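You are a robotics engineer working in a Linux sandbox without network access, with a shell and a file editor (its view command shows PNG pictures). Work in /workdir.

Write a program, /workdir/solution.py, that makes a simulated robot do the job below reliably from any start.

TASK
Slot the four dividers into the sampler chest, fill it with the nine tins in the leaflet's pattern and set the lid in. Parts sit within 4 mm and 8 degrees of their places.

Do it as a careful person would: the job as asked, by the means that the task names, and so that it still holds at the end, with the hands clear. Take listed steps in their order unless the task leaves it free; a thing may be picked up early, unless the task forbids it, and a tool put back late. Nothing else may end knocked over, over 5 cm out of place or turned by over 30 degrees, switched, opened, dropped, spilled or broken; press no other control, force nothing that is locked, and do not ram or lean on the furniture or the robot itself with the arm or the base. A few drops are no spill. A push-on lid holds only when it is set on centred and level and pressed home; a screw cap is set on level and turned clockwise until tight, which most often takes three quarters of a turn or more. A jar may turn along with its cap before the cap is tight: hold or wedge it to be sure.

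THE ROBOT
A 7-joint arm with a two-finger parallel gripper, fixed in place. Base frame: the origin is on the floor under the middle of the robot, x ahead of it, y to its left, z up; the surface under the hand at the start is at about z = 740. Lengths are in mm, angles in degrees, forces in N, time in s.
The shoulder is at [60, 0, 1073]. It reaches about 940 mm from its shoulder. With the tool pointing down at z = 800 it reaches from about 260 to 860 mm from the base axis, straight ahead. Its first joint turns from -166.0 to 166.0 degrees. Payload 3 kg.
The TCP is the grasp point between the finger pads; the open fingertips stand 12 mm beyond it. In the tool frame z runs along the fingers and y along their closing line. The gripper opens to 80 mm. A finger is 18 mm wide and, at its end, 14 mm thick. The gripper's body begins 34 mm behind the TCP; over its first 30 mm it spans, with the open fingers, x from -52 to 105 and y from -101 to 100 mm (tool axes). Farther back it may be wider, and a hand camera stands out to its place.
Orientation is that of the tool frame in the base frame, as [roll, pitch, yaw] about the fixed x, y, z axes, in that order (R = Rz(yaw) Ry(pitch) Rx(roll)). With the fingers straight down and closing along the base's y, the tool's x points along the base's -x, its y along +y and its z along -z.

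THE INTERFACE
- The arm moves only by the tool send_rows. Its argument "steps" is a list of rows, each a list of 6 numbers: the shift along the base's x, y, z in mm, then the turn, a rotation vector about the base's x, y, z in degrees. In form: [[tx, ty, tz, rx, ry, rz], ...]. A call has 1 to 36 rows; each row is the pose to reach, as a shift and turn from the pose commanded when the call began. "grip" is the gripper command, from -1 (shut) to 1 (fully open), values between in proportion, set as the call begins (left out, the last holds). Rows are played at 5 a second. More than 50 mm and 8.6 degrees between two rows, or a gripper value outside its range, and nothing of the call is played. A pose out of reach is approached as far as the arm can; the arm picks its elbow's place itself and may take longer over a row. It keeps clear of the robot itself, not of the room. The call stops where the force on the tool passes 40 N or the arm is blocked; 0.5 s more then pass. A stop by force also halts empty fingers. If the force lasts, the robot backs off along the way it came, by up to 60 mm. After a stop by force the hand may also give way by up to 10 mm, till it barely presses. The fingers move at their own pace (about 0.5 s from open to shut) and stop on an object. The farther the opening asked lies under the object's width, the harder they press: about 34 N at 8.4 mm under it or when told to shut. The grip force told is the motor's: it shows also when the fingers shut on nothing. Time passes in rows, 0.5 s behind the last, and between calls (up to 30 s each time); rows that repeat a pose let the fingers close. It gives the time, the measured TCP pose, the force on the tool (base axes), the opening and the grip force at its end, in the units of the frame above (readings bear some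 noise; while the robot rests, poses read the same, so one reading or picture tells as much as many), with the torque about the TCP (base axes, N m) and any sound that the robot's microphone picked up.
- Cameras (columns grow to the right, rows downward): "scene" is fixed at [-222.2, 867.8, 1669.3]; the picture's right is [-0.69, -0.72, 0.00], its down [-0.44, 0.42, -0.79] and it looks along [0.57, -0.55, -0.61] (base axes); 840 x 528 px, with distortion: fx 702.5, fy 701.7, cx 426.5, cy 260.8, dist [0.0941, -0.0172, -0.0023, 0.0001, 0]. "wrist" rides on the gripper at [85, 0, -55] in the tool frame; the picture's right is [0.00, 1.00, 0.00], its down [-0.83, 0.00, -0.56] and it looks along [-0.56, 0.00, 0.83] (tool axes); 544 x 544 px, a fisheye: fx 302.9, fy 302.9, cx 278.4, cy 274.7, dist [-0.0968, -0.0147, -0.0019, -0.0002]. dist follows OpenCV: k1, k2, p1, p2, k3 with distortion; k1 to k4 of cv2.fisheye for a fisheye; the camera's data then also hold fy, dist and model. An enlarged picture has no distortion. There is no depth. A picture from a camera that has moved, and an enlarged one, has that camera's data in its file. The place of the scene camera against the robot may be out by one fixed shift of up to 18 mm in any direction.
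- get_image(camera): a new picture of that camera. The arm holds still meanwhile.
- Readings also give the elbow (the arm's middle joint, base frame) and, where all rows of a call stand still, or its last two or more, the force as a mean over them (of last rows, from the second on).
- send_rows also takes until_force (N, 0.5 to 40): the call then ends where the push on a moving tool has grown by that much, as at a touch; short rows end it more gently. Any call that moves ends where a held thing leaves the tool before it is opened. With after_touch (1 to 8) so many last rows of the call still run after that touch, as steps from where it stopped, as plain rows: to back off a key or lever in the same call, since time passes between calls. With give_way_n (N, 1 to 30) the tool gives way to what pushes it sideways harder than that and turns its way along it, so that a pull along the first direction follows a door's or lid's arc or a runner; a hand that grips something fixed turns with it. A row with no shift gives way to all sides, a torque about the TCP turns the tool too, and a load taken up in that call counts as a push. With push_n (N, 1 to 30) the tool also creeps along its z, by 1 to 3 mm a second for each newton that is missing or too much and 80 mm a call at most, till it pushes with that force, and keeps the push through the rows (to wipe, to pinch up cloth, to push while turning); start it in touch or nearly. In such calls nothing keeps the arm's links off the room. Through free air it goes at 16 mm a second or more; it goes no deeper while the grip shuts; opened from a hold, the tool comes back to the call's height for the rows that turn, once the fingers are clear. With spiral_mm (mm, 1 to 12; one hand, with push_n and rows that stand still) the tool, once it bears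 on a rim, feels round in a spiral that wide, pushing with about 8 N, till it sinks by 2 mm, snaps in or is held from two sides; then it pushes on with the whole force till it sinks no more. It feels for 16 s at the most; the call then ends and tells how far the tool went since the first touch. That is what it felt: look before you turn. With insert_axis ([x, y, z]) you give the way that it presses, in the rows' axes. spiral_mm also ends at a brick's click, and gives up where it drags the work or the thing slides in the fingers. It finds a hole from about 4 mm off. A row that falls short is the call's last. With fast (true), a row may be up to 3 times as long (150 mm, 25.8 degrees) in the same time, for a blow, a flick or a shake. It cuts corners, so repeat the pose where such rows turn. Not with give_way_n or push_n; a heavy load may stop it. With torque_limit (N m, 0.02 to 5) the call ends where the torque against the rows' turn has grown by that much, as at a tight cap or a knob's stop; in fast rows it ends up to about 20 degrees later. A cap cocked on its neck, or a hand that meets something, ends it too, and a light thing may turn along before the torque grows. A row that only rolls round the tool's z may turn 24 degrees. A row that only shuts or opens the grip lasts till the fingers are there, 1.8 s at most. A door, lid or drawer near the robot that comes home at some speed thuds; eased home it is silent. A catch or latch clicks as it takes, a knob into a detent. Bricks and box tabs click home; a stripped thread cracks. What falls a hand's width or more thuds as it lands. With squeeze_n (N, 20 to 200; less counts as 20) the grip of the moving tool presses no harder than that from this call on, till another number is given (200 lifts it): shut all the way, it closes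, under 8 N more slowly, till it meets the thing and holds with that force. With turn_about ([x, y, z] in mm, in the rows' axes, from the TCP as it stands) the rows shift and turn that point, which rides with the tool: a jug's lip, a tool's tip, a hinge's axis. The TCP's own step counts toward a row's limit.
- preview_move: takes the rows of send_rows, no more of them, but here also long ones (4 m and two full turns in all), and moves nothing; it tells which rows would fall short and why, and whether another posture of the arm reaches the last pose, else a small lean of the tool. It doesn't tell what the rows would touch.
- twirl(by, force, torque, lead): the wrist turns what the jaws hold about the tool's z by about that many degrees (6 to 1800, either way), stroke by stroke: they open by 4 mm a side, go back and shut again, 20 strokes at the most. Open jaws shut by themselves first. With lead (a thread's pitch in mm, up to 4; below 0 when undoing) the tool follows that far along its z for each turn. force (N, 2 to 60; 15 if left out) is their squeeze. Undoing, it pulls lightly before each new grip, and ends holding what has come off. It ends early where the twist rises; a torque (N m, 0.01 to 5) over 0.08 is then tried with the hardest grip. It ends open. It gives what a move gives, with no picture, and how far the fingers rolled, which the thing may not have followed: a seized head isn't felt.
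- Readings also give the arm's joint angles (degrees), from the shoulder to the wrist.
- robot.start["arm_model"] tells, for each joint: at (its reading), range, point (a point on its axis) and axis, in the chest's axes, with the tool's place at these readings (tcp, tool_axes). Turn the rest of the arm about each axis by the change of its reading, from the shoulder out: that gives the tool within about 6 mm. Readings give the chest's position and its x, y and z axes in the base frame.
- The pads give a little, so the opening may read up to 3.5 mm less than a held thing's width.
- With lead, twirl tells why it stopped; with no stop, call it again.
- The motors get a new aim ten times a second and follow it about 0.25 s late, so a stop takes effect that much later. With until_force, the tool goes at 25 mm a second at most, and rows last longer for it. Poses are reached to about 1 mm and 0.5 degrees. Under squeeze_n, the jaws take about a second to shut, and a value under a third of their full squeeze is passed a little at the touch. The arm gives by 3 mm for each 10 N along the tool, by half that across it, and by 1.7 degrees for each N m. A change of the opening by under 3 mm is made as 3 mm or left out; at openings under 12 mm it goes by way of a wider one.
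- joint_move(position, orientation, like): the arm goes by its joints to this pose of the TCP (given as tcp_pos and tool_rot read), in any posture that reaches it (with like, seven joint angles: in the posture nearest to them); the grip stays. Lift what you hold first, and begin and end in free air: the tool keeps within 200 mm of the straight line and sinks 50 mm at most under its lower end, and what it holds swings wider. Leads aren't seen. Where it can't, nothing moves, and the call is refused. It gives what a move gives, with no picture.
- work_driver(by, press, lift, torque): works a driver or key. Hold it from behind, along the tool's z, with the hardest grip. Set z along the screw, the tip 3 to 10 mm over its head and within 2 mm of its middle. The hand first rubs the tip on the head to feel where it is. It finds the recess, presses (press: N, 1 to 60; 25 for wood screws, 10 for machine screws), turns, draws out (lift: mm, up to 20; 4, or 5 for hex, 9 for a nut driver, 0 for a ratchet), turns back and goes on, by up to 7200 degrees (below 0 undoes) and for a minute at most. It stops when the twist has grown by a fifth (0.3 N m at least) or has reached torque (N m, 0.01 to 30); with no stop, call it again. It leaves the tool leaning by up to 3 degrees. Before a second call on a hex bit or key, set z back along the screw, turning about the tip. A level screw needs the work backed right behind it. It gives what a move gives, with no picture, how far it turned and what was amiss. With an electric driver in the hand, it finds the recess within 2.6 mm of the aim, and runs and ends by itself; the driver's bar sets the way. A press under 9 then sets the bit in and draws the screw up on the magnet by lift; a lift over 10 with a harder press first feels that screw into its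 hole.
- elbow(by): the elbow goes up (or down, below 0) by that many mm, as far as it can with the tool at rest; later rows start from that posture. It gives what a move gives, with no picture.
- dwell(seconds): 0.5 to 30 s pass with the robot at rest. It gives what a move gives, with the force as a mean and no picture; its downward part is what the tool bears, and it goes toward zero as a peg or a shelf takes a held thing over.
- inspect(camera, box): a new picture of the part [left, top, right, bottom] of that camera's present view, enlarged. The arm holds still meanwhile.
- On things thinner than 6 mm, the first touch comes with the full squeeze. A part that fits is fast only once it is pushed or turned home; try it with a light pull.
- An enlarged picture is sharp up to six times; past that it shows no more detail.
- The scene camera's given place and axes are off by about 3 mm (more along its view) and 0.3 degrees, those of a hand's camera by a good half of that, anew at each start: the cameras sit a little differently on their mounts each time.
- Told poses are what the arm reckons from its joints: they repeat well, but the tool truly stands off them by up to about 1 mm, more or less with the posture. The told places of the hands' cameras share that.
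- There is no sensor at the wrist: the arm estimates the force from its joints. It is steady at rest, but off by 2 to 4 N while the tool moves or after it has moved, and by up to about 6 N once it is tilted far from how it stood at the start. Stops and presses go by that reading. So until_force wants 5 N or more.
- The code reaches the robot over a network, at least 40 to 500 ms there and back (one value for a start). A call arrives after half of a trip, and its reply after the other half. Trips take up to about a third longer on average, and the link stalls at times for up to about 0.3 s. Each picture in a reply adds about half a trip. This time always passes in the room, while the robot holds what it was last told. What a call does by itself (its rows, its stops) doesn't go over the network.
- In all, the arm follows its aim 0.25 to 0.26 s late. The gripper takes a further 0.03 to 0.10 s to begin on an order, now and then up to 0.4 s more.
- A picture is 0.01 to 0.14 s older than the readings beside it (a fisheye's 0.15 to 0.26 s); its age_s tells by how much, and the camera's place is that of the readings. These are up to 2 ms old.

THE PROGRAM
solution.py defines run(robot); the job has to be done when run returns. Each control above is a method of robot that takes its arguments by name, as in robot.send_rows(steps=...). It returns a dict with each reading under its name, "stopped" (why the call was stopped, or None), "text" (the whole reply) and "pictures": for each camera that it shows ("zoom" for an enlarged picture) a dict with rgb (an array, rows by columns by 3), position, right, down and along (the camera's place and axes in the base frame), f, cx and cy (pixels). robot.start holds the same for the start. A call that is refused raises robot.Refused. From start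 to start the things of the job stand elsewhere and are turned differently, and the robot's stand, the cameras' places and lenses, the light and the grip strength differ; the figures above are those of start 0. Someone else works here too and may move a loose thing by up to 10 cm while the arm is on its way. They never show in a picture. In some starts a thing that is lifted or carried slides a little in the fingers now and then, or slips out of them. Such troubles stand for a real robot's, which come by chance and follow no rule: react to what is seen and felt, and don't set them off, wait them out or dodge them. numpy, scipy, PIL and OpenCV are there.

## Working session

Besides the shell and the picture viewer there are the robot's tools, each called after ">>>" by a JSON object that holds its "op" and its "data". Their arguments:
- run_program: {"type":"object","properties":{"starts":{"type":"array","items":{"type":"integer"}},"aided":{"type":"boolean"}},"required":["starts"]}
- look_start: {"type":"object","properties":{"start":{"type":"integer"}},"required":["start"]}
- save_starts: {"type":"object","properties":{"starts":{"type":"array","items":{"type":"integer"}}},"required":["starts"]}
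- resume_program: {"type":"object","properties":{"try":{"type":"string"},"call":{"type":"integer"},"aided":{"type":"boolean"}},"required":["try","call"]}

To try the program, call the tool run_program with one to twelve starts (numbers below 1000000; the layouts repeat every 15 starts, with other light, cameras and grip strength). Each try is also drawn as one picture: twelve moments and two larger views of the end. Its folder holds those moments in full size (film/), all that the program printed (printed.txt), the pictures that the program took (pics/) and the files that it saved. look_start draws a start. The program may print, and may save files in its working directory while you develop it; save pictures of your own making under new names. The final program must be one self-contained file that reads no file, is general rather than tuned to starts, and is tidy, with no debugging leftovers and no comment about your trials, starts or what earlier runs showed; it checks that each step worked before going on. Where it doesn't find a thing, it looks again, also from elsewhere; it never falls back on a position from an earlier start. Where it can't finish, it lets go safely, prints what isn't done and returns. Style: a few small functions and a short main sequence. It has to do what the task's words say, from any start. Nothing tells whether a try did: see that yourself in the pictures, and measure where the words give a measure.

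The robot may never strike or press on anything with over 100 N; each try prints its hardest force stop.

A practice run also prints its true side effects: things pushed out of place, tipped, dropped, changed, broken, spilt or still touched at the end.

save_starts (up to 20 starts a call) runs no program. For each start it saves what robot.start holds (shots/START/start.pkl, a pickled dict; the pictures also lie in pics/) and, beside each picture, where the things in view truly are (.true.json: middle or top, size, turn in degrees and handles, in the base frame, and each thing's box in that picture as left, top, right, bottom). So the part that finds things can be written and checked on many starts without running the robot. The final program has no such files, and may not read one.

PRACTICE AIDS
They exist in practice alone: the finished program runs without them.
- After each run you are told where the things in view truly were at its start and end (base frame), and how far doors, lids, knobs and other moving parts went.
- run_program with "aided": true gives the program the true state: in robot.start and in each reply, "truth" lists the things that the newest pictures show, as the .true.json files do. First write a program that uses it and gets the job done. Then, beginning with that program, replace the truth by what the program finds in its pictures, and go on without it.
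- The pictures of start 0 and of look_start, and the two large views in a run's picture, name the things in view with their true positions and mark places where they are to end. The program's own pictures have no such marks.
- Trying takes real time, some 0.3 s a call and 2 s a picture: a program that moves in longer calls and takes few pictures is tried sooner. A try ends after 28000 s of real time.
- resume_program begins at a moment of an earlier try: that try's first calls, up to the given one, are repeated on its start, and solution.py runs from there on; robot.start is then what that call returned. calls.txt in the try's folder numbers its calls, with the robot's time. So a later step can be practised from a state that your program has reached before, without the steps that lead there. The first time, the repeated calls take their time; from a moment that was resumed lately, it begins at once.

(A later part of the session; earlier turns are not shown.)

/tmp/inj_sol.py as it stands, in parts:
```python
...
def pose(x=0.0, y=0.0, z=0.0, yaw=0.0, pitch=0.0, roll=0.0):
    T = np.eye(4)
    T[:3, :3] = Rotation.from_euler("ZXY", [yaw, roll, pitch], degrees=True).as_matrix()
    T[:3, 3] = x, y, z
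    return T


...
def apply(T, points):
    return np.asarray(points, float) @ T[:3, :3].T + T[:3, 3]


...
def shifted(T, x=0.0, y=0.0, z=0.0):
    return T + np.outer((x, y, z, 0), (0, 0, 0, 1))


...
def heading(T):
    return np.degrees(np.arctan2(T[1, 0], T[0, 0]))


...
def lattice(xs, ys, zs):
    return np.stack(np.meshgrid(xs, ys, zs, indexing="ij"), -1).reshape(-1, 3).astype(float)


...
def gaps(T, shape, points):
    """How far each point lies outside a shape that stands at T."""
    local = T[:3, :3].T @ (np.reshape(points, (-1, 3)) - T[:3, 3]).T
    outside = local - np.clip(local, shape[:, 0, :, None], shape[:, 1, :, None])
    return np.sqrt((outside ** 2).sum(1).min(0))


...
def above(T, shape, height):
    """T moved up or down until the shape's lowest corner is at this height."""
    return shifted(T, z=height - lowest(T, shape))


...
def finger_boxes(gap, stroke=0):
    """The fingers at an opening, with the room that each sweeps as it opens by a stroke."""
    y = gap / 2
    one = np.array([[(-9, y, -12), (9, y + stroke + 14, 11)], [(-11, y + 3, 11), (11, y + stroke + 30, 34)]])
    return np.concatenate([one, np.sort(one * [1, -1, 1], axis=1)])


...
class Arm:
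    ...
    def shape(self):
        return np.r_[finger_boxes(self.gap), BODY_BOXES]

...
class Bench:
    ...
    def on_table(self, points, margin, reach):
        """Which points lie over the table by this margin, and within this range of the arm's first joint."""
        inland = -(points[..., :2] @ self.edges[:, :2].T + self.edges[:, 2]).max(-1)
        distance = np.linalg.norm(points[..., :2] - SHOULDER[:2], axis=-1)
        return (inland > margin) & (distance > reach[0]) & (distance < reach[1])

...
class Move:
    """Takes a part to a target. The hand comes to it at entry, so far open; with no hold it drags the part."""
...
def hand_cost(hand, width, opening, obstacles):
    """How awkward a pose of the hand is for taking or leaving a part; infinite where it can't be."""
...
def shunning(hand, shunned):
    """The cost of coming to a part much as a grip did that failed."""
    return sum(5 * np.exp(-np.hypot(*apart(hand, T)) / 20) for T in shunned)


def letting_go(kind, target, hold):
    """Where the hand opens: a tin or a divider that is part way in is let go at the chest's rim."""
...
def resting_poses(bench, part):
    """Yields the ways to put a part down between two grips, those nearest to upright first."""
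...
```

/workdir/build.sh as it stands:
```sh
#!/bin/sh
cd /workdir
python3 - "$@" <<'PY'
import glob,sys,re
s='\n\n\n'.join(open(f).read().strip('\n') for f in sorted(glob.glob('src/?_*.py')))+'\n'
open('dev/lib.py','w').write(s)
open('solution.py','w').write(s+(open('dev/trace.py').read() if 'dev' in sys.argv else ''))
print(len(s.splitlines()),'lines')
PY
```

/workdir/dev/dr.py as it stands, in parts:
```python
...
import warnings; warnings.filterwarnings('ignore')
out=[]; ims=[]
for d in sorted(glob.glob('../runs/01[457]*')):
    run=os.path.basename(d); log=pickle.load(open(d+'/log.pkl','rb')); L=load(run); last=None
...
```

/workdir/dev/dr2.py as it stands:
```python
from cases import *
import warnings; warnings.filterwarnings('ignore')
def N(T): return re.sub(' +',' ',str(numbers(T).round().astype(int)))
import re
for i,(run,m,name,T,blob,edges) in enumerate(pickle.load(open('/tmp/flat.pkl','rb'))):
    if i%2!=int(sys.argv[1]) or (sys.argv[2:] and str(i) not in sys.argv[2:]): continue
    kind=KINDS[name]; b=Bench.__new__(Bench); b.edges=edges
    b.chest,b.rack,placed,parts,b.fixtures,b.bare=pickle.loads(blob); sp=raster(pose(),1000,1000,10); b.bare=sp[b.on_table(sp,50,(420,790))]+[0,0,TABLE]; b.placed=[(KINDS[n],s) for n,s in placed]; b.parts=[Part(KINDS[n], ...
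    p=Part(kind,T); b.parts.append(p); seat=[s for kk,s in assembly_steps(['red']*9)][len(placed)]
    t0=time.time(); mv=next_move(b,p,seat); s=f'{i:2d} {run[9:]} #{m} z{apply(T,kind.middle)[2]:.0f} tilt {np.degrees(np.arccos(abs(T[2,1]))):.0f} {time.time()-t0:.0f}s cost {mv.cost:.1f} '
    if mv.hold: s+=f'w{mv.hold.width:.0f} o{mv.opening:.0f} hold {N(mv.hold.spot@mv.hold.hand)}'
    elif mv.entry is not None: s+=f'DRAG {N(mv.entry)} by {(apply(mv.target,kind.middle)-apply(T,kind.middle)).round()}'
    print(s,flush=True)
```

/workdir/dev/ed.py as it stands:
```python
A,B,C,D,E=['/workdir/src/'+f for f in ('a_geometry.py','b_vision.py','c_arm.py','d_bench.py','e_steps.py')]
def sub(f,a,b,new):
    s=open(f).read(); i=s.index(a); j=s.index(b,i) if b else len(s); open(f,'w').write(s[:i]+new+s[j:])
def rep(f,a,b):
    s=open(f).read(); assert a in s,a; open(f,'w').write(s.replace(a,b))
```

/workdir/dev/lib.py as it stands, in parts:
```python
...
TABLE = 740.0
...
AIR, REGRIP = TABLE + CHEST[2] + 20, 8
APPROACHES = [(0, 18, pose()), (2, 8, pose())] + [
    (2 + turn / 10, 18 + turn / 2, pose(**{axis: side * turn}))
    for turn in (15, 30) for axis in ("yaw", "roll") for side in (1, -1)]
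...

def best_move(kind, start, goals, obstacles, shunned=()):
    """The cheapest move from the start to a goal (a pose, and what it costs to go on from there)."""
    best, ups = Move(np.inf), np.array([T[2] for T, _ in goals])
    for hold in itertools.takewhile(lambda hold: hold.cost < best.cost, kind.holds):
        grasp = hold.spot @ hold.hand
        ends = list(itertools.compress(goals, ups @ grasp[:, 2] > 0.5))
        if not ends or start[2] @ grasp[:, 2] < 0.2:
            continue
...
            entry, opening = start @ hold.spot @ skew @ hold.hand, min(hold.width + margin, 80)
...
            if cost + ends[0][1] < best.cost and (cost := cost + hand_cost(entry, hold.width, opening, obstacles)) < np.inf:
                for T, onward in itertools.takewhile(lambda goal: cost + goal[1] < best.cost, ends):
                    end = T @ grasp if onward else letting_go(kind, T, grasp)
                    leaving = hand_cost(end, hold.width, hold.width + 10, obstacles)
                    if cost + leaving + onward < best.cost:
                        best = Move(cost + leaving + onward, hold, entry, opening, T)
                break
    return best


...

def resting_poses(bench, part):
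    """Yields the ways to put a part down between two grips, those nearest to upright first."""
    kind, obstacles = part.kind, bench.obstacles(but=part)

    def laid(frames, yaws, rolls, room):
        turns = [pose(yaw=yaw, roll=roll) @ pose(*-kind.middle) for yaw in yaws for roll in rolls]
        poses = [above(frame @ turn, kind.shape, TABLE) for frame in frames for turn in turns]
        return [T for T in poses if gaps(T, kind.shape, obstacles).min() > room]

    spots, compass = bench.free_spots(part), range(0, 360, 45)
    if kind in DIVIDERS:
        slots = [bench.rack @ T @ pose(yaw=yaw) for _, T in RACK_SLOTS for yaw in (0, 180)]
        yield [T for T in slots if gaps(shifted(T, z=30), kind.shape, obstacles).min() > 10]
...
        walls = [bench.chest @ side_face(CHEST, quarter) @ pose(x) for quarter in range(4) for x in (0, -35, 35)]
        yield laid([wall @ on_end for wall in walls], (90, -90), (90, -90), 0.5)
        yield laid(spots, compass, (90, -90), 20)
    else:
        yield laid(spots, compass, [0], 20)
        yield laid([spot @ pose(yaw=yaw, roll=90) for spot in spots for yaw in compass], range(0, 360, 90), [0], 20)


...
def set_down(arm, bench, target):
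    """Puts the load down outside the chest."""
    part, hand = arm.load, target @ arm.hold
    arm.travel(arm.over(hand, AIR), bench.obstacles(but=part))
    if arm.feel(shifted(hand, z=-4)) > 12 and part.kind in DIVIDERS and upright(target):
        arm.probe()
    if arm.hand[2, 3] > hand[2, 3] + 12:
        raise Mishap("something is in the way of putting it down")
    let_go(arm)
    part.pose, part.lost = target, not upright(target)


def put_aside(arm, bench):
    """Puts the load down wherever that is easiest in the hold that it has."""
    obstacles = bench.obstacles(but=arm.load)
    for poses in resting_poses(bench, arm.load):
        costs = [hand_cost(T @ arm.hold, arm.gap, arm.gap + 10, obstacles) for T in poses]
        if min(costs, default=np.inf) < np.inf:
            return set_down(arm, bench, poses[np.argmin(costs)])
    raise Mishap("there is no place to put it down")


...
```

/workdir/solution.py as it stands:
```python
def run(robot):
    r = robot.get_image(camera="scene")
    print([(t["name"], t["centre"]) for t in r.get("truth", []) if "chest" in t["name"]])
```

>>> {"op": "resume_program", "data": {"try": "019_start129", "call": 108, "aided": true}}

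```text
start 129: the program ran to its end; ended at 283 s after 1 calls; force stops 0; side effects: chest short is still touched; picture: runs/020_start129/film.png
truly, at the start (base frame, mm): sampler chest middle [322.0, 634.0, 776.0], turned 143.0 degrees; long divider middle [86.0, 568.0, 774.0], turned -47.0 degrees; short divider middle [28.0, 513.0, 774.0], turned -47.0 degrees; long divider middle [115.0, 596.0, 774.0], turned -47.0 degrees; short divider middle [57.0, 541.0, 774.0], turned -47.0 degrees; sampler tin middle [220.0, 513.0, 769.0], turned 30.0 degrees; sampler tin middle [444.0, 370.0, 769.0], turned -133.0 degrees; sampler tin middle [409.0, 482.0, 769.0], turned -103.0 degrees; sampler tin middle [598.0, 367.0, 769.0], turned 26.0 degrees; sampler tin middle [712.0, 283.0, 769.0], turned -129.0 degrees; sampler tin middle [526.0, 553.0, 769.0], turned -17.0 degrees; sampler tin middle [350.0, 378.0, 769.0], turned -57.0 degrees; sampler tin middle [599.0, 218.0, 769.0], turned 96.0 degrees; sampler tin middle [458.0, 199.0, 769.0], turned -112.0 degrees; chest lid middle [147.0, 839.0, 755.0], turned 37.0 degrees
truly, at the end (base frame, mm): sampler chest middle [409.0, 563.0, 776.0], turned 142.0 degrees; long divider middle [396.0, 544.0, 771.0], turned -37.0 degrees; short divider middle [26.0, 509.0, 774.0], turned -45.0 degrees; long divider middle [423.0, 582.0, 771.0], turned -38.0 degrees; short divider middle [296.0, 694.0, 893.0], turned -37.0 degrees; sampler tin middle [220.0, 513.0, 769.0], turned 30.0 degrees; sampler tin middle [444.0, 363.0, 769.0], turned -139.0 degrees; sampler tin middle [467.0, 424.0, 769.0], turned -154.0 degrees; sampler tin middle [598.0, 367.0, 769.0], turned 26.0 degrees; sampler tin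 middle [571.0, 510.0, 769.0], turned -19.0 degrees; sampler tin middle [350.0, 378.0, 769.0], turned -57.0 degrees; sampler tin middle [599.0, 218.0, 769.0], turned 96.0 degrees; sampler tin middle [458.0, 199.0, 769.0], turned -112.0 degrees; chest lid middle [147.0, 839.0, 755.0], turned 37.0 degrees; divider stand middle [68.0, 552.0, 751.0], turned -45.0 degrees; leaflet middle [584.0, 698.0, 873.0], turned -46.0 degrees
[('sampler chest', [409.0, 563.0, 776.0]), ('chest lid', [147.0, 839.0, 755.0])]
```

```bash
cd /workdir; PYTHONPATH=dev python3 - <<'EOF'
from ed import *
sub(E,'def best_move(','def resting_poses(','''def swing(kind, hold, skew):
    """How far the closing fingers move a part's corners when they come to it askew."""
    corners = apply(np.linalg.inv(hold.spot), lattice(*kind.shape[0].T))
    return np.linalg.norm(apply(skew, corners) - corners, axis=1).max()


def best_move(kind, start, goals, obstacles, shunned=()):
    """The cheapest move from the start to a goal (a pose, and what it costs to go on from there)."""
    best, ups = Move(np.inf), np.array([T[2] for T, _ in goals])
    for hold in itertools.takewhile(lambda hold: hold.cost < best.cost, kind.holds):
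        grasp = hold.spot @ hold.hand
        ends = list(itertools.compress(goals, ups @ grasp[:, 2] > 0.5))
        if not ends or start[2] @ grasp[:, 2] < 0.2:
            continue
        for cost, margin, skew in APPROACHES[:4] if hold.width > 50 else APPROACHES:
            entry, opening = start @ hold.spot @ skew @ hold.hand, min(hold.width + margin, 80)
            cost += hold.cost + shunning(entry, shunned)
            if cost + ends[0][1] >= best.cost or swing(kind, hold, skew) > 30:
                continue
            cost += hand_cost(entry, hold.width, opening, obstacles)
            for T, onward in itertools.takewhile(lambda goal: cost + goal[1] < best.cost, ends):
                end = T @ grasp if onward else letting_go(kind, T, grasp)
                total = cost + hand_cost(end, hold.width, hold.width + 10, obstacles) + onward
                if total < best.cost:
                    best = Move(total, hold, entry, opening, T)
            if cost < np.inf:
                break
    return best


def best_drag(bench, part, goals, obstacles, best):
    """A way to drag a lying divider to where a grip takes it, if one is cheaper than the best move."""
    kind, middle = part.kind, apply(part.pose, part.kind.middle)
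    flat = pose(*middle[:2], TABLE + 1.5, heading(part.pose), roll=90 * np.sign(part.pose[2, 1])) @ pose(*-kind.middle)
    plan = obstacles[obstacles[:, 2] > TABLE + 10] * [1, 1, 0] + [0, 0, TABLE]
    spot = middle + part.pose[:3, :3] @ (np.clip(part.pose[2, :3] * 20, -1, 1) * [-35, 0, -14])
    presses = [above(pose(*spot, yaw, lean), finger_boxes(0), spot[2] + 1.5)
               for lean in (0, 20, -20, 35) for yaw in range(0, 360, 30)]
    for distance, direction in itertools.product((35, 70, 105, 140, 175), range(0, 360, 15)):
        way = np.outer(np.linspace(0, distance, 7), pose(yaw=direction)[:3, 0])
        covered = [(gaps(shifted(flat, *step), kind.shape, plan) < 2).sum() for step in way]
        cost, end = REGRIP + distance / 40 + covered[-1] / 5, shifted(flat, *way[-1])
        if max(covered) > covered[0] + 1 or not bench.on_table(middle + way[-1], 25, (350, 850)):
            continue
        cost += best_move(kind, end, goals, obstacles).cost
        for hand in presses if cost < best.cost else ():
            total = cost + max(hand_cost(shifted(hand, *step), 0, 0, obstacles) for step in way[::2])
            total += 3 * (1 - hand[2, 2]) + shunning(hand, part.shunned)
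            if total < best.cost:
                best = Move(total, None, hand, 0, end)
    return best


''')
rep(E,'''    if arm.hand[2, 3] > hand[2, 3] + 12:
''','''    if arm.hand[2, 3] > hand[2, 3] + (35 if abs(target[2, 1]) > 0.9 else 12):
''')
rep(E,'''    """Puts the load down wherever that is easiest in the hold that it has."""
    obstacles = bench.obstacles(but=arm.load)
    for poses in resting_poses(bench, arm.load):
''','''    """Puts the load down upright or else lying, wherever that is easiest in the hold that it has."""
    obstacles, (standing, *_, lying) = bench.obstacles(but=arm.load), resting_poses(bench, arm.load)
    for poses in (standing, lying):
''')
EOF
./build.sh dev; cd dev; sed -i "s#'../runs/01\[457\]\*'#'../runs/01[4579]*'#; s/^out=\[\]; ims=\[\]/out=[]; ims=[]/" dr.py; python3 dr.py;  (OMP_NUM_THREADS=1 python3 dr2.py 0 0 8 14 16 20 22 24 26 28 30 32 36 > /tmp/o0 & OMP_NUM_THREADS=1 python3 dr2.py 1 3 9 13 15 17 19 21 23 25 27 31 > /tmp/o1; wait); sort -n /tmp/o0 /tmp/o1
```

```text
1354 lines
68
 0 76 #63 z764 tilt 0 27s cost 36.4 w52 o70 hold [76 4 26 38 0 90]
 3 76 #212 z742 tilt nan 30s cost 48.4 DRAG [701 139 755 0 0 0] by [ 25. -25.  -0.]
 8 76 #388 z755 tilt 24 29s cost 58.1 DRAG [335 670 764 120 20 0] by [ 25. -25. -14.]
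 9 76 #411 z747 tilt 0 20s cost 52.9 w52 o70 hold [ 0 9 26 0 0 -90]
13 77 #43 z742 tilt nan 22s cost 57.6 DRAG [ 165 710 755 -150 0 0] by [ 0. 35. -0.]
14 78 #43 z752 tilt 7 21s cost 39.3 w52 o70 hold [ 0 -9 26 0 0 90]
15 78 #66 z752 tilt 7 21s cost 44.4 DRAG [319 585 764 150 20 0] by [ 74.  74. -11.]
16 78 #92 z742 tilt 0 10s cost 23.3 w52 o70 hold [ 56 12 26 -30 0 -90]
17 79 #43 z764 tilt 0 31s cost 56.0 DRAG [128 675 777 60 0 0] by [ 74.  74. -22.]
19 80 #77 z742 tilt 0 29s cost 30.9 w52 o78 hold [ 0 -12 26 150 0 -90]
20 80 #103 z742 tilt 0 12s cost 27.2 w52 o70 hold [ 63 -12 26 38 0 90]
21 81 #121 z747 tilt 0 19s cost 43.6 w52 o70 hold [47 -9 26 0 0 90]
22 81 #147 z742 tilt 0 29s cost 38.6 DRAG [ 244 -688 757 60 20 0] by [ 52. -91.  -0.]
23 102 #94 z742 tilt 0 20s cost 65.2 DRAG [320 569 755 120 0 0] by [-18.  30.  -0.]
24 102 #142 z742 tilt 0 25s cost 36.1 w52 o70 hold [ 63 12 26 -30 0 -90]
25 103 #43 z742 tilt 0 20s cost 50.7 DRAG [135 615 757 60 20 0] by [35. 61. -0.]
26 103 #87 z742 tilt 0 22s cost 36.9 DRAG [160 631 755 60 0 0] by [18. 30. -0.]
27 103 #113 z742 tilt 0 9s cost 23.0 w52 o70 hold [ 56 -12 26 30 0 90]
28 103 #199 z758 tilt 13 25s cost 55.2 DRAG [ 55 545 766 60 20 0] by [ 99.  99. -16.]
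30 103 #373 z757 tilt 12 14s cost 42.4 w52 o70 hold [ 47 -11 26 12 0 90]
31 104 #103 z764 tilt 0 33s cost 63.7 w52 o70 hold [ 0 -9 26 -180 0 -90]
32 106 #43 z747 tilt 0 20s cost inf 
36 107 #87 z742 tilt 0 21s cost 59.5 w52 o70 hold [ 56 -11 26 168 0 -90]
```

```bash
cd /workdir; ls; wc -l src/*.py; cat build.sh; cat src/e_steps.py
```

```text
build.sh
dev
inj.sh
mont.py
old
pics
runs
shots
solution.py
src
start0
  139 src/a_geometry.py
  285 src/b_vision.py
  160 src/c_arm.py
  296 src/d_bench.py
  466 src/e_steps.py
 1346 total
#!/bin/sh
cd /workdir
python3 - "$@" <<'PY'
import glob,sys,re
s='\n\n\n'.join(open(f).read().strip('\n') for f in sorted(glob.glob('src/?_*.py')))+'\n'
open('dev/lib.py','w').write(s)
open('solution.py','w').write(s+(open('dev/trace.py').read() if 'dev' in sys.argv else ''))
print(len(s.splitlines()),'lines')
PY
# ---------------------------------------------------------------- planning a move

AIR, REGRIP = TABLE + CHEST[2] + 20, 8
APPROACHES = [(0, 18, pose()), (2, 8, pose())] + [
    (2 + turn / 10, 18 + turn / 2, pose(**{axis: side * turn}))
    for turn in (15, 30) for axis in ("yaw", "roll") for side in (1, -1)]


@dataclass
class Move:
    """Takes a part to a target. The hand comes to it at entry, so far open; with no hold it drags the part."""
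    cost: float
    hold: Hold = None
    entry: np.ndarray = None
    opening: float = None
    target: np.ndarray = None


def hand_cost(hand, width, opening, obstacles):
    """How awkward a pose of the hand is for taking or leaving a part; infinite where it can't be."""
    if hand[2, 2] < 0.5 or (effort := max(strain(hand), strain(shifted(hand, z=80)))) > 1:
        return np.inf
    twist, body = polar(hand)[3], clearance(hand, BODY_BOXES, obstacles)
    if body < 4 or not TWISTS[0] - 12 < twist < TWISTS[1] + 12:
        return np.inf
    below = obstacles[gaps(hand, finger_boxes(opening), obstacles) < 55, None] - np.outer((0, 16, 32, 48), (0, 0, 1))
    fingers = clearance(shifted(hand, z=4), finger_boxes(width, (opening - width) / 2), below.reshape(-1, 3))
    return 2 * effort ** 2 + 2 / fingers + 12 / body + abs(twist) / 400 if fingers > 2 else np.inf


def shunning(hand, shunned):
    """The cost of coming to a part much as a grip did that failed."""
    return sum(5 * np.exp(-np.hypot(*apart(hand, T)) / 20) for T in shunned)


def letting_go(kind, target, hold):
    """Where the hand opens: a tin or a divider that is part way in is let go at the chest's rim."""
    hand = target @ hold
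    if kind is COVER:
        return hand
    depth = min(lowest(hand, BODY_BOXES) - 3, np.inf if kind in DIVIDERS else lowest(hand, finger_boxes(0)))
    return shifted(hand, z=np.clip(TABLE + CHEST[2] + 2.5 - depth, 0, 38))


def swing(kind, hold, skew):
    """How far the closing fingers move a part's corners when they come to it askew."""
    corners = apply(np.linalg.inv(hold.spot), lattice(*kind.shape[0].T))
    return np.linalg.norm(apply(skew, corners) - corners, axis=1).max()


def best_move(kind, start, goals, obstacles, shunned=()):
    """The cheapest move from the start to a goal (a pose, and what it costs to go on from there)."""
    best, ups = Move(np.inf), np.array([T[2] for T, _ in goals])
    for hold in itertools.takewhile(lambda hold: hold.cost < best.cost, kind.holds):
        grasp = hold.spot @ hold.hand
        ends = list(itertools.compress(goals, ups @ grasp[:, 2] > 0.5))
        if not ends or start[2] @ grasp[:, 2] < 0.2:
            continue
        for cost, margin, skew in APPROACHES[:4] if hold.width > 50 else APPROACHES:
            entry, opening = start @ hold.spot @ skew @ hold.hand, min(hold.width + margin, 80)
            cost += hold.cost + shunning(entry, shunned)
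            if cost + ends[0][1] >= best.cost or swing(kind, hold, skew) > 30:
                continue
            cost += hand_cost(entry, hold.width, opening, obstacles)
            for T, onward in itertools.takewhile(lambda goal: cost + goal[1] < best.cost, ends):
                end = T @ grasp if onward else letting_go(kind, T, grasp)
                total = cost + hand_cost(end, hold.width, hold.width + 10, obstacles) + onward
                if total < best.cost:
                    best = Move(total, hold, entry, opening, T)
            if cost < np.inf:
                break
    return best


def best_drag(bench, part, goals, obstacles, best):
    """A way to drag a lying divider to where a grip takes it, if one is cheaper than the best move."""
    kind, middle = part.kind, apply(part.pose, part.kind.middle)
    flat = pose(*middle[:2], TABLE + 1.5, heading(part.pose), roll=90 * np.sign(part.pose[2, 1])) @ pose(*-kind.middle)
    plan = obstacles[obstacles[:, 2] > TABLE + 10] * [1, 1, 0] + [0, 0, TABLE]
    spot = middle + part.pose[:3, :3] @ (np.clip(part.pose[2, :3] * 20, -1, 1) * [-35, 0, -14])
    presses = [above(pose(*spot, yaw, lean), finger_boxes(0), spot[2] + 1.5)
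               for lean in (0, 20, -20, 35) for yaw in range(0, 360, 30)]
    for distance, direction in itertools.product((35, 70, 105, 140, 175), range(0, 360, 15)):
        way = np.outer(np.linspace(0, distance, 7), pose(yaw=direction)[:3, 0])
        covered = [(gaps(shifted(flat, *step), kind.shape, plan) < 2).sum() for step in way]
        cost, end = REGRIP + distance / 40 + covered[-1] / 5, shifted(flat, *way[-1])
        if max(covered) > covered[0] + 1 or not bench.on_table(middle + way[-1], 25, (350, 850)):
            continue
        cost += best_move(kind, end, goals, obstacles).cost
        for hand in presses if cost < best.cost else ():
            total = cost + max(hand_cost(shifted(hand, *step), 0, 0, obstacles) for step in way[::2])
            total += 3 * (1 - hand[2, 2]) + shunning(hand, part.shunned)
            if total < best.cost:
                best = Move(total, None, hand, 0, end)
    return best


def resting_poses(bench, part):
    """Yields the ways to put a part down between two grips, those nearest to upright first."""
    kind, obstacles = part.kind, bench.obstacles(but=part)

    def laid(frames, yaws, rolls, room):
        turns = [pose(yaw=yaw, roll=roll) @ pose(*-kind.middle) for yaw in yaws for roll in rolls]
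        poses = [above(frame @ turn, kind.shape, TABLE) for frame in frames for turn in turns]
        return [T for T in poses if gaps(T, kind.shape, obstacles).min() > room]

    spots, compass = bench.free_spots(part), range(0, 360, 45)
    if kind in DIVIDERS:
        slots = [bench.rack @ T @ pose(yaw=yaw) for _, T in RACK_SLOTS for yaw in (0, 180)]
        yield [T for T in slots if gaps(shifted(T, z=30), kind.shape, obstacles).min() > 10]
        on_end = pose(0, CHEST[2] / 2, 2.5, roll=-5) @ pose(y=kind.shape[0, 1, 0] - CHEST[2])
        walls = [bench.chest @ side_face(CHEST, quarter) @ pose(x) for quarter in range(4) for x in (0, -35, 35)]
        yield laid([wall @ on_end for wall in walls], (90, -90), (90, -90), 0.5)
        yield laid(spots, compass, (90, -90), 20)
    else:
        yield laid(spots, compass, [0], 20)
        yield laid([spot @ pose(yaw=yaw, roll=90) for spot in spots for yaw in compass], range(0, 360, 90), [0], 20)


def next_move(bench, part, seat, regrips=3):
    """The first of the cheapest series of moves, by way of resting poses, that ends in the seat."""
    goals, obstacles = [(bench.chest @ seat @ pose(yaw=yaw), 0) for yaw in (0, 180)], bench.obstacles(but=part)
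    best = best_move(part.kind, part.pose, goals, obstacles, part.shunned)
    for count, poses in enumerate(itertools.islice(resting_poses(bench, part), regrips), 1):
        if best.cost > (count + 0.5) * REGRIP:
            costs = [best_move(part.kind, T, goals, obstacles).cost + REGRIP for T in poses]
            goals = sorted(goals + [goal for goal in zip(poses, costs) if goal[1] < np.inf], key=lambda goal: goal[1])
            best = best_move(part.kind, part.pose, goals, obstacles, part.shunned)
    if part.kind in DIVIDERS and abs(part.pose[2, 1]) > 0.5:
        best = best_drag(bench, part, goals, obstacles, best)
    return best


def handiest(bench, kind, seat):
    """The part of a kind to take next: the outermost divider, or the tin that is easiest to get."""
    parts = [part for part in bench.parts if part.kind is kind]
    return parts[0] if kind in DIVIDERS else min(parts, key=lambda part: next_move(bench, part, seat, 0).cost)


# ---------------------------------------------------------------- looking

OVERLOOKS = ((520, -32, 1150, 15), (620, -11, 1150, 0), (520, 11, 1150, 0), (600, 32, 1150, -15),
             (640, 20, 1100, 30), (480, 0, 1120, 0), (640, -24, 1100, -20), (560, -42, 1120, 30))


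def survey(arm, camera):
    """Takes stock of the table that the scene camera faces, from further places while something is missing."""
    reach = (TABLE + 30 - camera["position"][2]) / camera["along"][2]
    middle, views = bearing(np.add(camera["position"], np.multiply(camera["along"], reach))), []
    for distance, side, height, twist in OVERLOOKS:
        arm.travel(radial(distance, middle + side, height) @ pose(yaw=twist), np.zeros((0, 3)), grip=1)
        views.append(arm.look())
        if len(views) >= 4:
            try:
                return Bench(views[-4:], radial(640, middle, TABLE))
            except Mishap as mishap:
                missing = mishap
    raise missing


def hover(arm, bench, hand, **options):
    """Takes the hand to a pose to look from, or as near to it as is easy."""
    obstacles, inward = bench.obstacles(but=arm.load), -radial(0, bearing(hand[:3, 3]), 0)[:2, 0]
    hand = hand @ pose(yaw=np.clip(polar(hand)[3], *TWISTS) - polar(hand)[3])
    while (strain(hand) > 0.7 or arm.room(hand, obstacles) < 15) and polar(hand)[0] > 400:
        hand = shifted(hand, *inward * 10, 4)
    arm.travel(hand, obstacles, **options)


def look_round(arm, bench, point, stations, subject=None):
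    """Views of a point from stations: the hand's twist, and its offset in its own axes."""
    views = []
    for twist, offset in stations:
        hover(arm, bench, pose(*point[:2], TABLE, bearing(point) + twist) @ pose(*offset), grip=1)
        views.append(arm.look(subject))
    return views


def calibrate(arm, bench):
    """Fits the camera's seat on the hand to views of the chest from four sides."""
    stations = ((-90, (10, 45, 160)), (0, (45, -35, 200)), (90, (10, -45, 160)), (180, (45, 35, 200)))
    for _ in range(3):
        views = look_round(arm, bench, bench.chest[:3, 3], stations)
        chest = match(views, CHEST_BAND, bench.chest, 120, 120, 2, range(-30, 31, 2))[0]
        bench.chest, share = fit(views, CHEST_RIM, chest, (5, 5, 0, 3, 0, 0), (8, 5, 3, 1.5, 1),
                                 mount_give=(2, 2, 2, 0.1, 0.1, 0.1))
        if share > 0.65 and near(views[0].mount, np.eye(4), 12, 1):
            arm.mount = views[0].mount
            return
    raise Mishap("the views of the chest do not agree")


def track_chest(arm, bench, yaw):
    """Looks at the chest from over it, and again if it stands elsewhere than it did."""
    for height in (160, 175, 190):
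        hover(arm, bench, pose(*apply(bench.chest, (0, 0, height)), yaw) @ pose(30))
        view = arm.look()
        if arm.load and arm.load.kind is not COVER:
            view.hide(apply(arm.held(), spread(*arm.load.kind.shape[0] + [[-3], [3]], 25)))
        chest, share = fit([view], CHEST_RIM, bench.chest, (3, 3, 1, 2, 0, 0), (3, 2, 1))
        if share > 0.5:
            chest[2, 3] = TABLE
            bench.chest = blend(bench.chest, chest, 0.5) if near(chest, bench.chest, 1.5, 1) else chest
            return
        chest, score = match([view], CHEST_BAND, bench.chest, 120, 120, 1.5, range(-40, 41, 2))
        if score > 0.2:
            bench.chest = chest
    raise Mishap("the chest is not where it stood")


def locate(arm, bench, part, yaw):
    """Measures the pose of an upright part from close over it; a divider from between its ends."""
    kind, top = part.kind, part.kind.top
    station = pose(*part.pose[:2, 3], max(AIR + 20, part.pose[2, 3] + kind.height + 40), yaw)
    hover(arm, bench, station @ pose(22 if kind in DIVIDERS else 0), grip=1)
    view = arm.look(apply(part.pose, spread(*kind.shape[0] + [(-20, -20, 0), (20, 20, 0)], 50)))
    window, yaws = ((25, 25), range(-90, 90, 3)) if kind in TINS.values() else ((25, 15), range(-12, 13))
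    T, score = match([view], top, part.pose, *window, 0.5, yaws)
    if kind in DIVIDERS and score > 0.25:
        T, score = match([view], ends_of(top), T, 25, 0.3, 0.5)
    T, share = fit([view], top, T, (2, 2, 1, 3, 0, 0), (2, 1.5))
    if score < 0.25 or share < 0.4:
        raise Mishap("it is not where it stood")
    part.pose = np.r_[T[:2], part.pose[2:]]


def settled(bench, kind, T):
    """A measured pose, set level and on the table, the rack or the chest's floor where it nearly is."""
    middle, axis = apply(T, kind.middle), T[:3, np.abs(T[2, :3]).argmax()]
    if abs(axis[2]) > np.cos(np.radians(5)):
        T = pivoted(Rotation.from_rotvec([np.cross(axis * np.sign(axis[2]), (0, 0, 1))]), middle, middle)[0] @ T
    levels = [0]
    for place, size, floors in ((bench.rack, RACK, [RACK_FLOOR, RACK[2]]), (bench.chest, CHEST, [CHEST_FLOOR])):
        if gaps(place, extent((*size[:2], FAR))[None], middle) == 0:
            levels = floors
    level = min(TABLE + np.array(levels), key=lambda level: abs(lowest(T, kind.shape) - level))
    return above(T, kind.shape, level) if abs(lowest(T, kind.shape) - level) < 4 else T


def find_again(arm, bench, part, expected):
    """Looks round the place where a part was lost, then from higher up and further afield."""
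    kind, point = part.kind, apply(part.pose, part.kind.middle)
    withdraw(arm, TABLE + 190)
    for height, radius, turn in ((220, 170, 0), (290, 240, -15), (350, 330, 10)):
        stations = [(twist + turn, (-40, 0, height)) for twist in (-75, 10, 95, 175)]
        views = look_round(arm, bench, point, stations)
        bench.refresh(views)
        standing = match(views, kind.top, pose(*point[:2], TABLE), radius, radius, 1.5, range(0, 180, 3))[0]
        search = Search(views, kind, bench)
        T, share, credit = search.best_of(search.guesses(point, radius) + [standing] + expected)
        if share > 0.08 and credit > 0.02:
            subject = apply(T, spread(*kind.shape[0] + [[-20], [20]], 60))
            views = look_round(arm, bench, apply(T, kind.middle), stations[::-1], subject)
            T, share, credit = Search(views, kind, bench, search.table).result([T])
            if share > 0.38 and credit > 0.02:
                part.pose, part.lost = settled(bench, kind, T), False
                return
    raise Mishap("it is not to be found")


def check_hold(arm):
    """Looks at a tin or the lid in the fingers. The lid's hold is measured; what has slid far is gripped anew, once."""
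    part, held = arm.load, arm.held()
    view = arm.look(apply(held, spread(*part.kind.shape[0] + [[-6], [6]], 80)))
    give, reaches = ((3, 0.3, 3, 5, 4, 1), (8, 4, 2, 2)) if part.kind is COVER else ((1, 0.5, 1, 0.5, 1, 0.5), (3, 3))
    T, share = fit([view], part.kind.model, held, give, reaches, about=arm.hand)
    if share < 0.42 and not part.slid:
        part.slid = True
        raise Mishap("it has slid in the fingers")
    if share > 0.42 and part.kind is COVER:
        arm.hold = between(T, arm.hand)


# ---------------------------------------------------------------- handling

def backed_off(hand):
    """The hand, drawn back from a grip by the most upward way between the pads."""
    way = np.array([0, 0, 1]) - hand[2, 1] * hand[:3, 1]
    return shifted(hand, *25 * way / np.linalg.norm(way))


def withdraw(arm, height=AIR):
    """Goes straight up until the hand and its load are over everything."""
    if arm.over(arm.aim, height)[2, 3] > arm.aim[2, 3] + 1:
        arm.slide(arm.over(arm.aim, height))


def over_part(part):
    """A height at which the hand is clear of a part and of all else."""
    return max(AIR, upper_side(part.pose, part.kind.shape)[:, 2].max() + 10)


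def let_go(arm):
    part = arm.load
    arm.unload()
    arm.grip(arm.gap + 11)
    arm.slide(backed_off(arm.aim))
    withdraw(arm, over_part(part))


def pick_up(arm, bench, part, move):
    """Grips a part as the move asks and lifts it."""
    ready = backed_off(move.entry)
    part.shunned.append(move.entry)
    high = above(ready, np.r_[finger_boxes(move.opening), BODY_BOXES], over_part(part))
    arm.travel(high, bench.obstacles(), grip=move.opening / 40 - 1)
    if (abs(move.entry[2, 1]) > 0.05 and arm.feel(ready, 5) > 4) or arm.feel(move.entry, 5) > 4:
        raise Mishap("the hand met something on its way down")
    arm.grip(0)
    gap, width = arm.gap, move.hold.width
    slack = 2 + apart(move.entry, part.pose @ move.hold.spot @ move.hold.hand)[1] / 5
    if not max(width - 4, width / 2) < gap < width + slack:
        arm.grip(move.opening)
        raise Mishap(f"the fingers shut to {gap} mm")
    part.shunned.pop()
    arm.load, arm.hold = part, move.hold.spot @ move.hold.hand @ between(move.entry, arm.hand)
    withdraw(arm)


def drag(arm, bench, part, move):
    """Presses on a part with shut fingers and draws it over the table."""
    way = apply(move.target, part.kind.middle) - apply(part.pose, part.kind.middle)
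    part.shunned.append(move.entry)
    arm.travel(above(move.entry, np.r_[finger_boxes(0), BODY_BOXES], over_part(part)), bench.obstacles(), grip=-1)
    if arm.feel(shifted(move.entry, z=-6)) > 14:
        raise Mishap("the hand met something on its way down")
    arm.slide(shifted(arm.aim, *way[:2]), 5, push_n=8)
    withdraw(arm)
    part.pose, part.lost = move.target, True


def set_down(arm, bench, target):
    """Puts the load down outside the chest."""
    part, hand = arm.load, target @ arm.hold
    arm.travel(arm.over(hand, AIR), bench.obstacles(but=part))
    if arm.feel(shifted(hand, z=-4)) > 12 and part.kind in DIVIDERS and upright(target):
        arm.probe()
    if arm.hand[2, 3] > hand[2, 3] + (35 if abs(target[2, 1]) > 0.9 else 12):
        raise Mishap("something is in the way of putting it down")
    let_go(arm)
    part.pose, part.lost = target, not upright(target)


def put_aside(arm, bench):
    """Puts the load down upright or else lying, wherever that is easiest in the hold that it has."""
    obstacles, (standing, *_, lying) = bench.obstacles(but=arm.load), resting_poses(bench, arm.load)
    for poses in (standing, lying):
        costs = [hand_cost(T @ arm.hold, arm.gap, arm.gap + 10, obstacles) for T in poses]
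        if min(costs, default=np.inf) < np.inf:
            return set_down(arm, bench, poses[np.argmin(costs)])
    raise Mishap("there is no place to put it down")


def lower_into(arm, bench, seat):
    """Lowers the held part into its seat, feeling for the way where it catches."""
    part, tin = arm.load, arm.load.kind in TINS.values()
    track_chest(arm, bench, heading(bench.chest @ seat @ arm.hold))
    target = bench.chest @ seat
    arm.travel(arm.over(target @ arm.hold, AIR), bench.obstacles(but=part))
    if part.kind not in DIVIDERS:
        check_hold(arm)
    arm.slide(arm.over(target @ arm.hold, AIR - 10))
    end = letting_go(part.kind, target, arm.hold)
    arm.feel(end if tin else shifted(end, z=-2), 3)
    for probes_left in (2, 1, 0):
        if arm.hand[2, 3] < end[2, 3] + 3 or (tin and arm.held()[2, 3] < TABLE + 50):
            return
        if probes_left:
            arm.probe()
    withdraw(arm, AIR + 40)
    raise Mishap("it catches on its way in")


def press_home(arm, bench, kind, seat):
    """Presses on a part's top with shut fingers, as upright as they reach, and feels its height."""
    top = pose(*apply(bench.chest @ seat, (0, 0, kind.height)), heading(arm.aim))
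    outward = pose(yaw=bearing(top[:3, 3]) - heading(top))
    leaning = (top @ outward @ pose(pitch=-lean) @ outward.T for lean in range(0, 46, 5))
    hand = next((hand for hand in leaning if max(strain(hand), strain(shifted(hand, z=60))) < 0.9), top)
    hand = above(hand @ pose(z=12), finger_boxes(0), top[2, 3])
    arm.travel(arm.over(hand, AIR + 20), bench.obstacles(), grip=-1)
    height = arm.feel(shifted(hand, z=-7), 3) - 7
    withdraw(arm, AIR + 20)
    if not -4.5 < height < 2.5:
        raise Mishap("it does not sit at its height")


def in_seat(bench, T, seat):
    return any(near(T, bench.chest @ seat @ pose(yaw=yaw), 5, 6) for yaw in (0, 180))


def advance(arm, bench, part, seat):
    """Makes the next move with a part; tells whether it is in its seat then."""
    if arm.load:
        put_aside(arm, bench)
    if part.lost:
        find_again(arm, bench, part, [bench.chest @ seat, part.origin, part.pose])
    if not in_seat(bench, part.pose, seat):
        if upright(part.pose):
            move = next_move(bench, part, seat, 0)
            locate(arm, bench, part, heading(move.entry) if move.hold else bearing(part.pose[:3, 3]) + 150)
        move = next_move(bench, part, seat)
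        if move.cost == np.inf:
            raise Mishap("no grip takes it from where it lies")
        if not move.hold:
            drag(arm, bench, part, move)
            return False
        pick_up(arm, bench, part, move)
        if not in_seat(bench, move.target, seat):
            set_down(arm, bench, move.target)
            return False
        lower_into(arm, bench, between(bench.chest, move.target))
        let_go(arm)
        part.pose = bench.chest @ seat
    press_home(arm, bench, part.kind, seat)
    return True


def install(arm, bench, kind, seat):
    """Brings a part of this kind into a seat, by as many moves as its pose and any mishaps ask for."""
    part = handiest(bench, kind, seat)
    for _ in range(14):
        try:
            if advance(arm, bench, part, seat):
                bench.parts.remove(part)
                bench.placed.append((kind, seat))
                return
        except Mishap as mishap:
            print(f"{kind.name}: {mishap}")
            part.lost = True
            withdraw(arm)
    raise Mishap(f"the {kind.name} could not be put in")


def stand_clear(arm):
    """Lowers what is still held until it rests, lets it go and takes the hand up."""
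    with contextlib.suppress(Mishap):
        if arm.load:
            arm.feel(arm.over(arm.aim, TABLE))
            let_go(arm)
    withdraw(arm, AIR + 60)


def assembly_steps(pattern):
    """The parts in the leaflet's order, each with its seat in the chest's frame."""
    x, y = CELL_PITCH
    steps = [(LONG_DIVIDER, pose(0, side * y / 2, CHEST_FLOOR)) for side in (1, -1)]
    steps += [(SHORT_DIVIDER, pose(side * x / 2, 0, CHEST_FLOOR, 90)) for side in (-1, 1)]
    steps += [(TINS[colour], pose(column * x, row * y, CHEST_FLOOR))
              for colour, (column, row) in zip(pattern, CELLS)]
    return steps + [(COVER, pose(z=CHEST_LEDGE))]


def run(robot):
    arm, steps = Arm(robot), None
    try:
        bench = survey(arm, robot.start["pictures"]["scene"])
        steps = assembly_steps(bench.pattern)
        calibrate(arm, bench)
        while steps:
            install(arm, bench, *steps[0])
            del steps[0]
        print("The chest is assembled.")
    except (Mishap, robot.Refused) as mishap:
        print(f"Stopped: {mishap}. Not put in:", ", ".join(kind.name for kind, _ in steps or []) or "all parts")
    stand_clear(arm)
```

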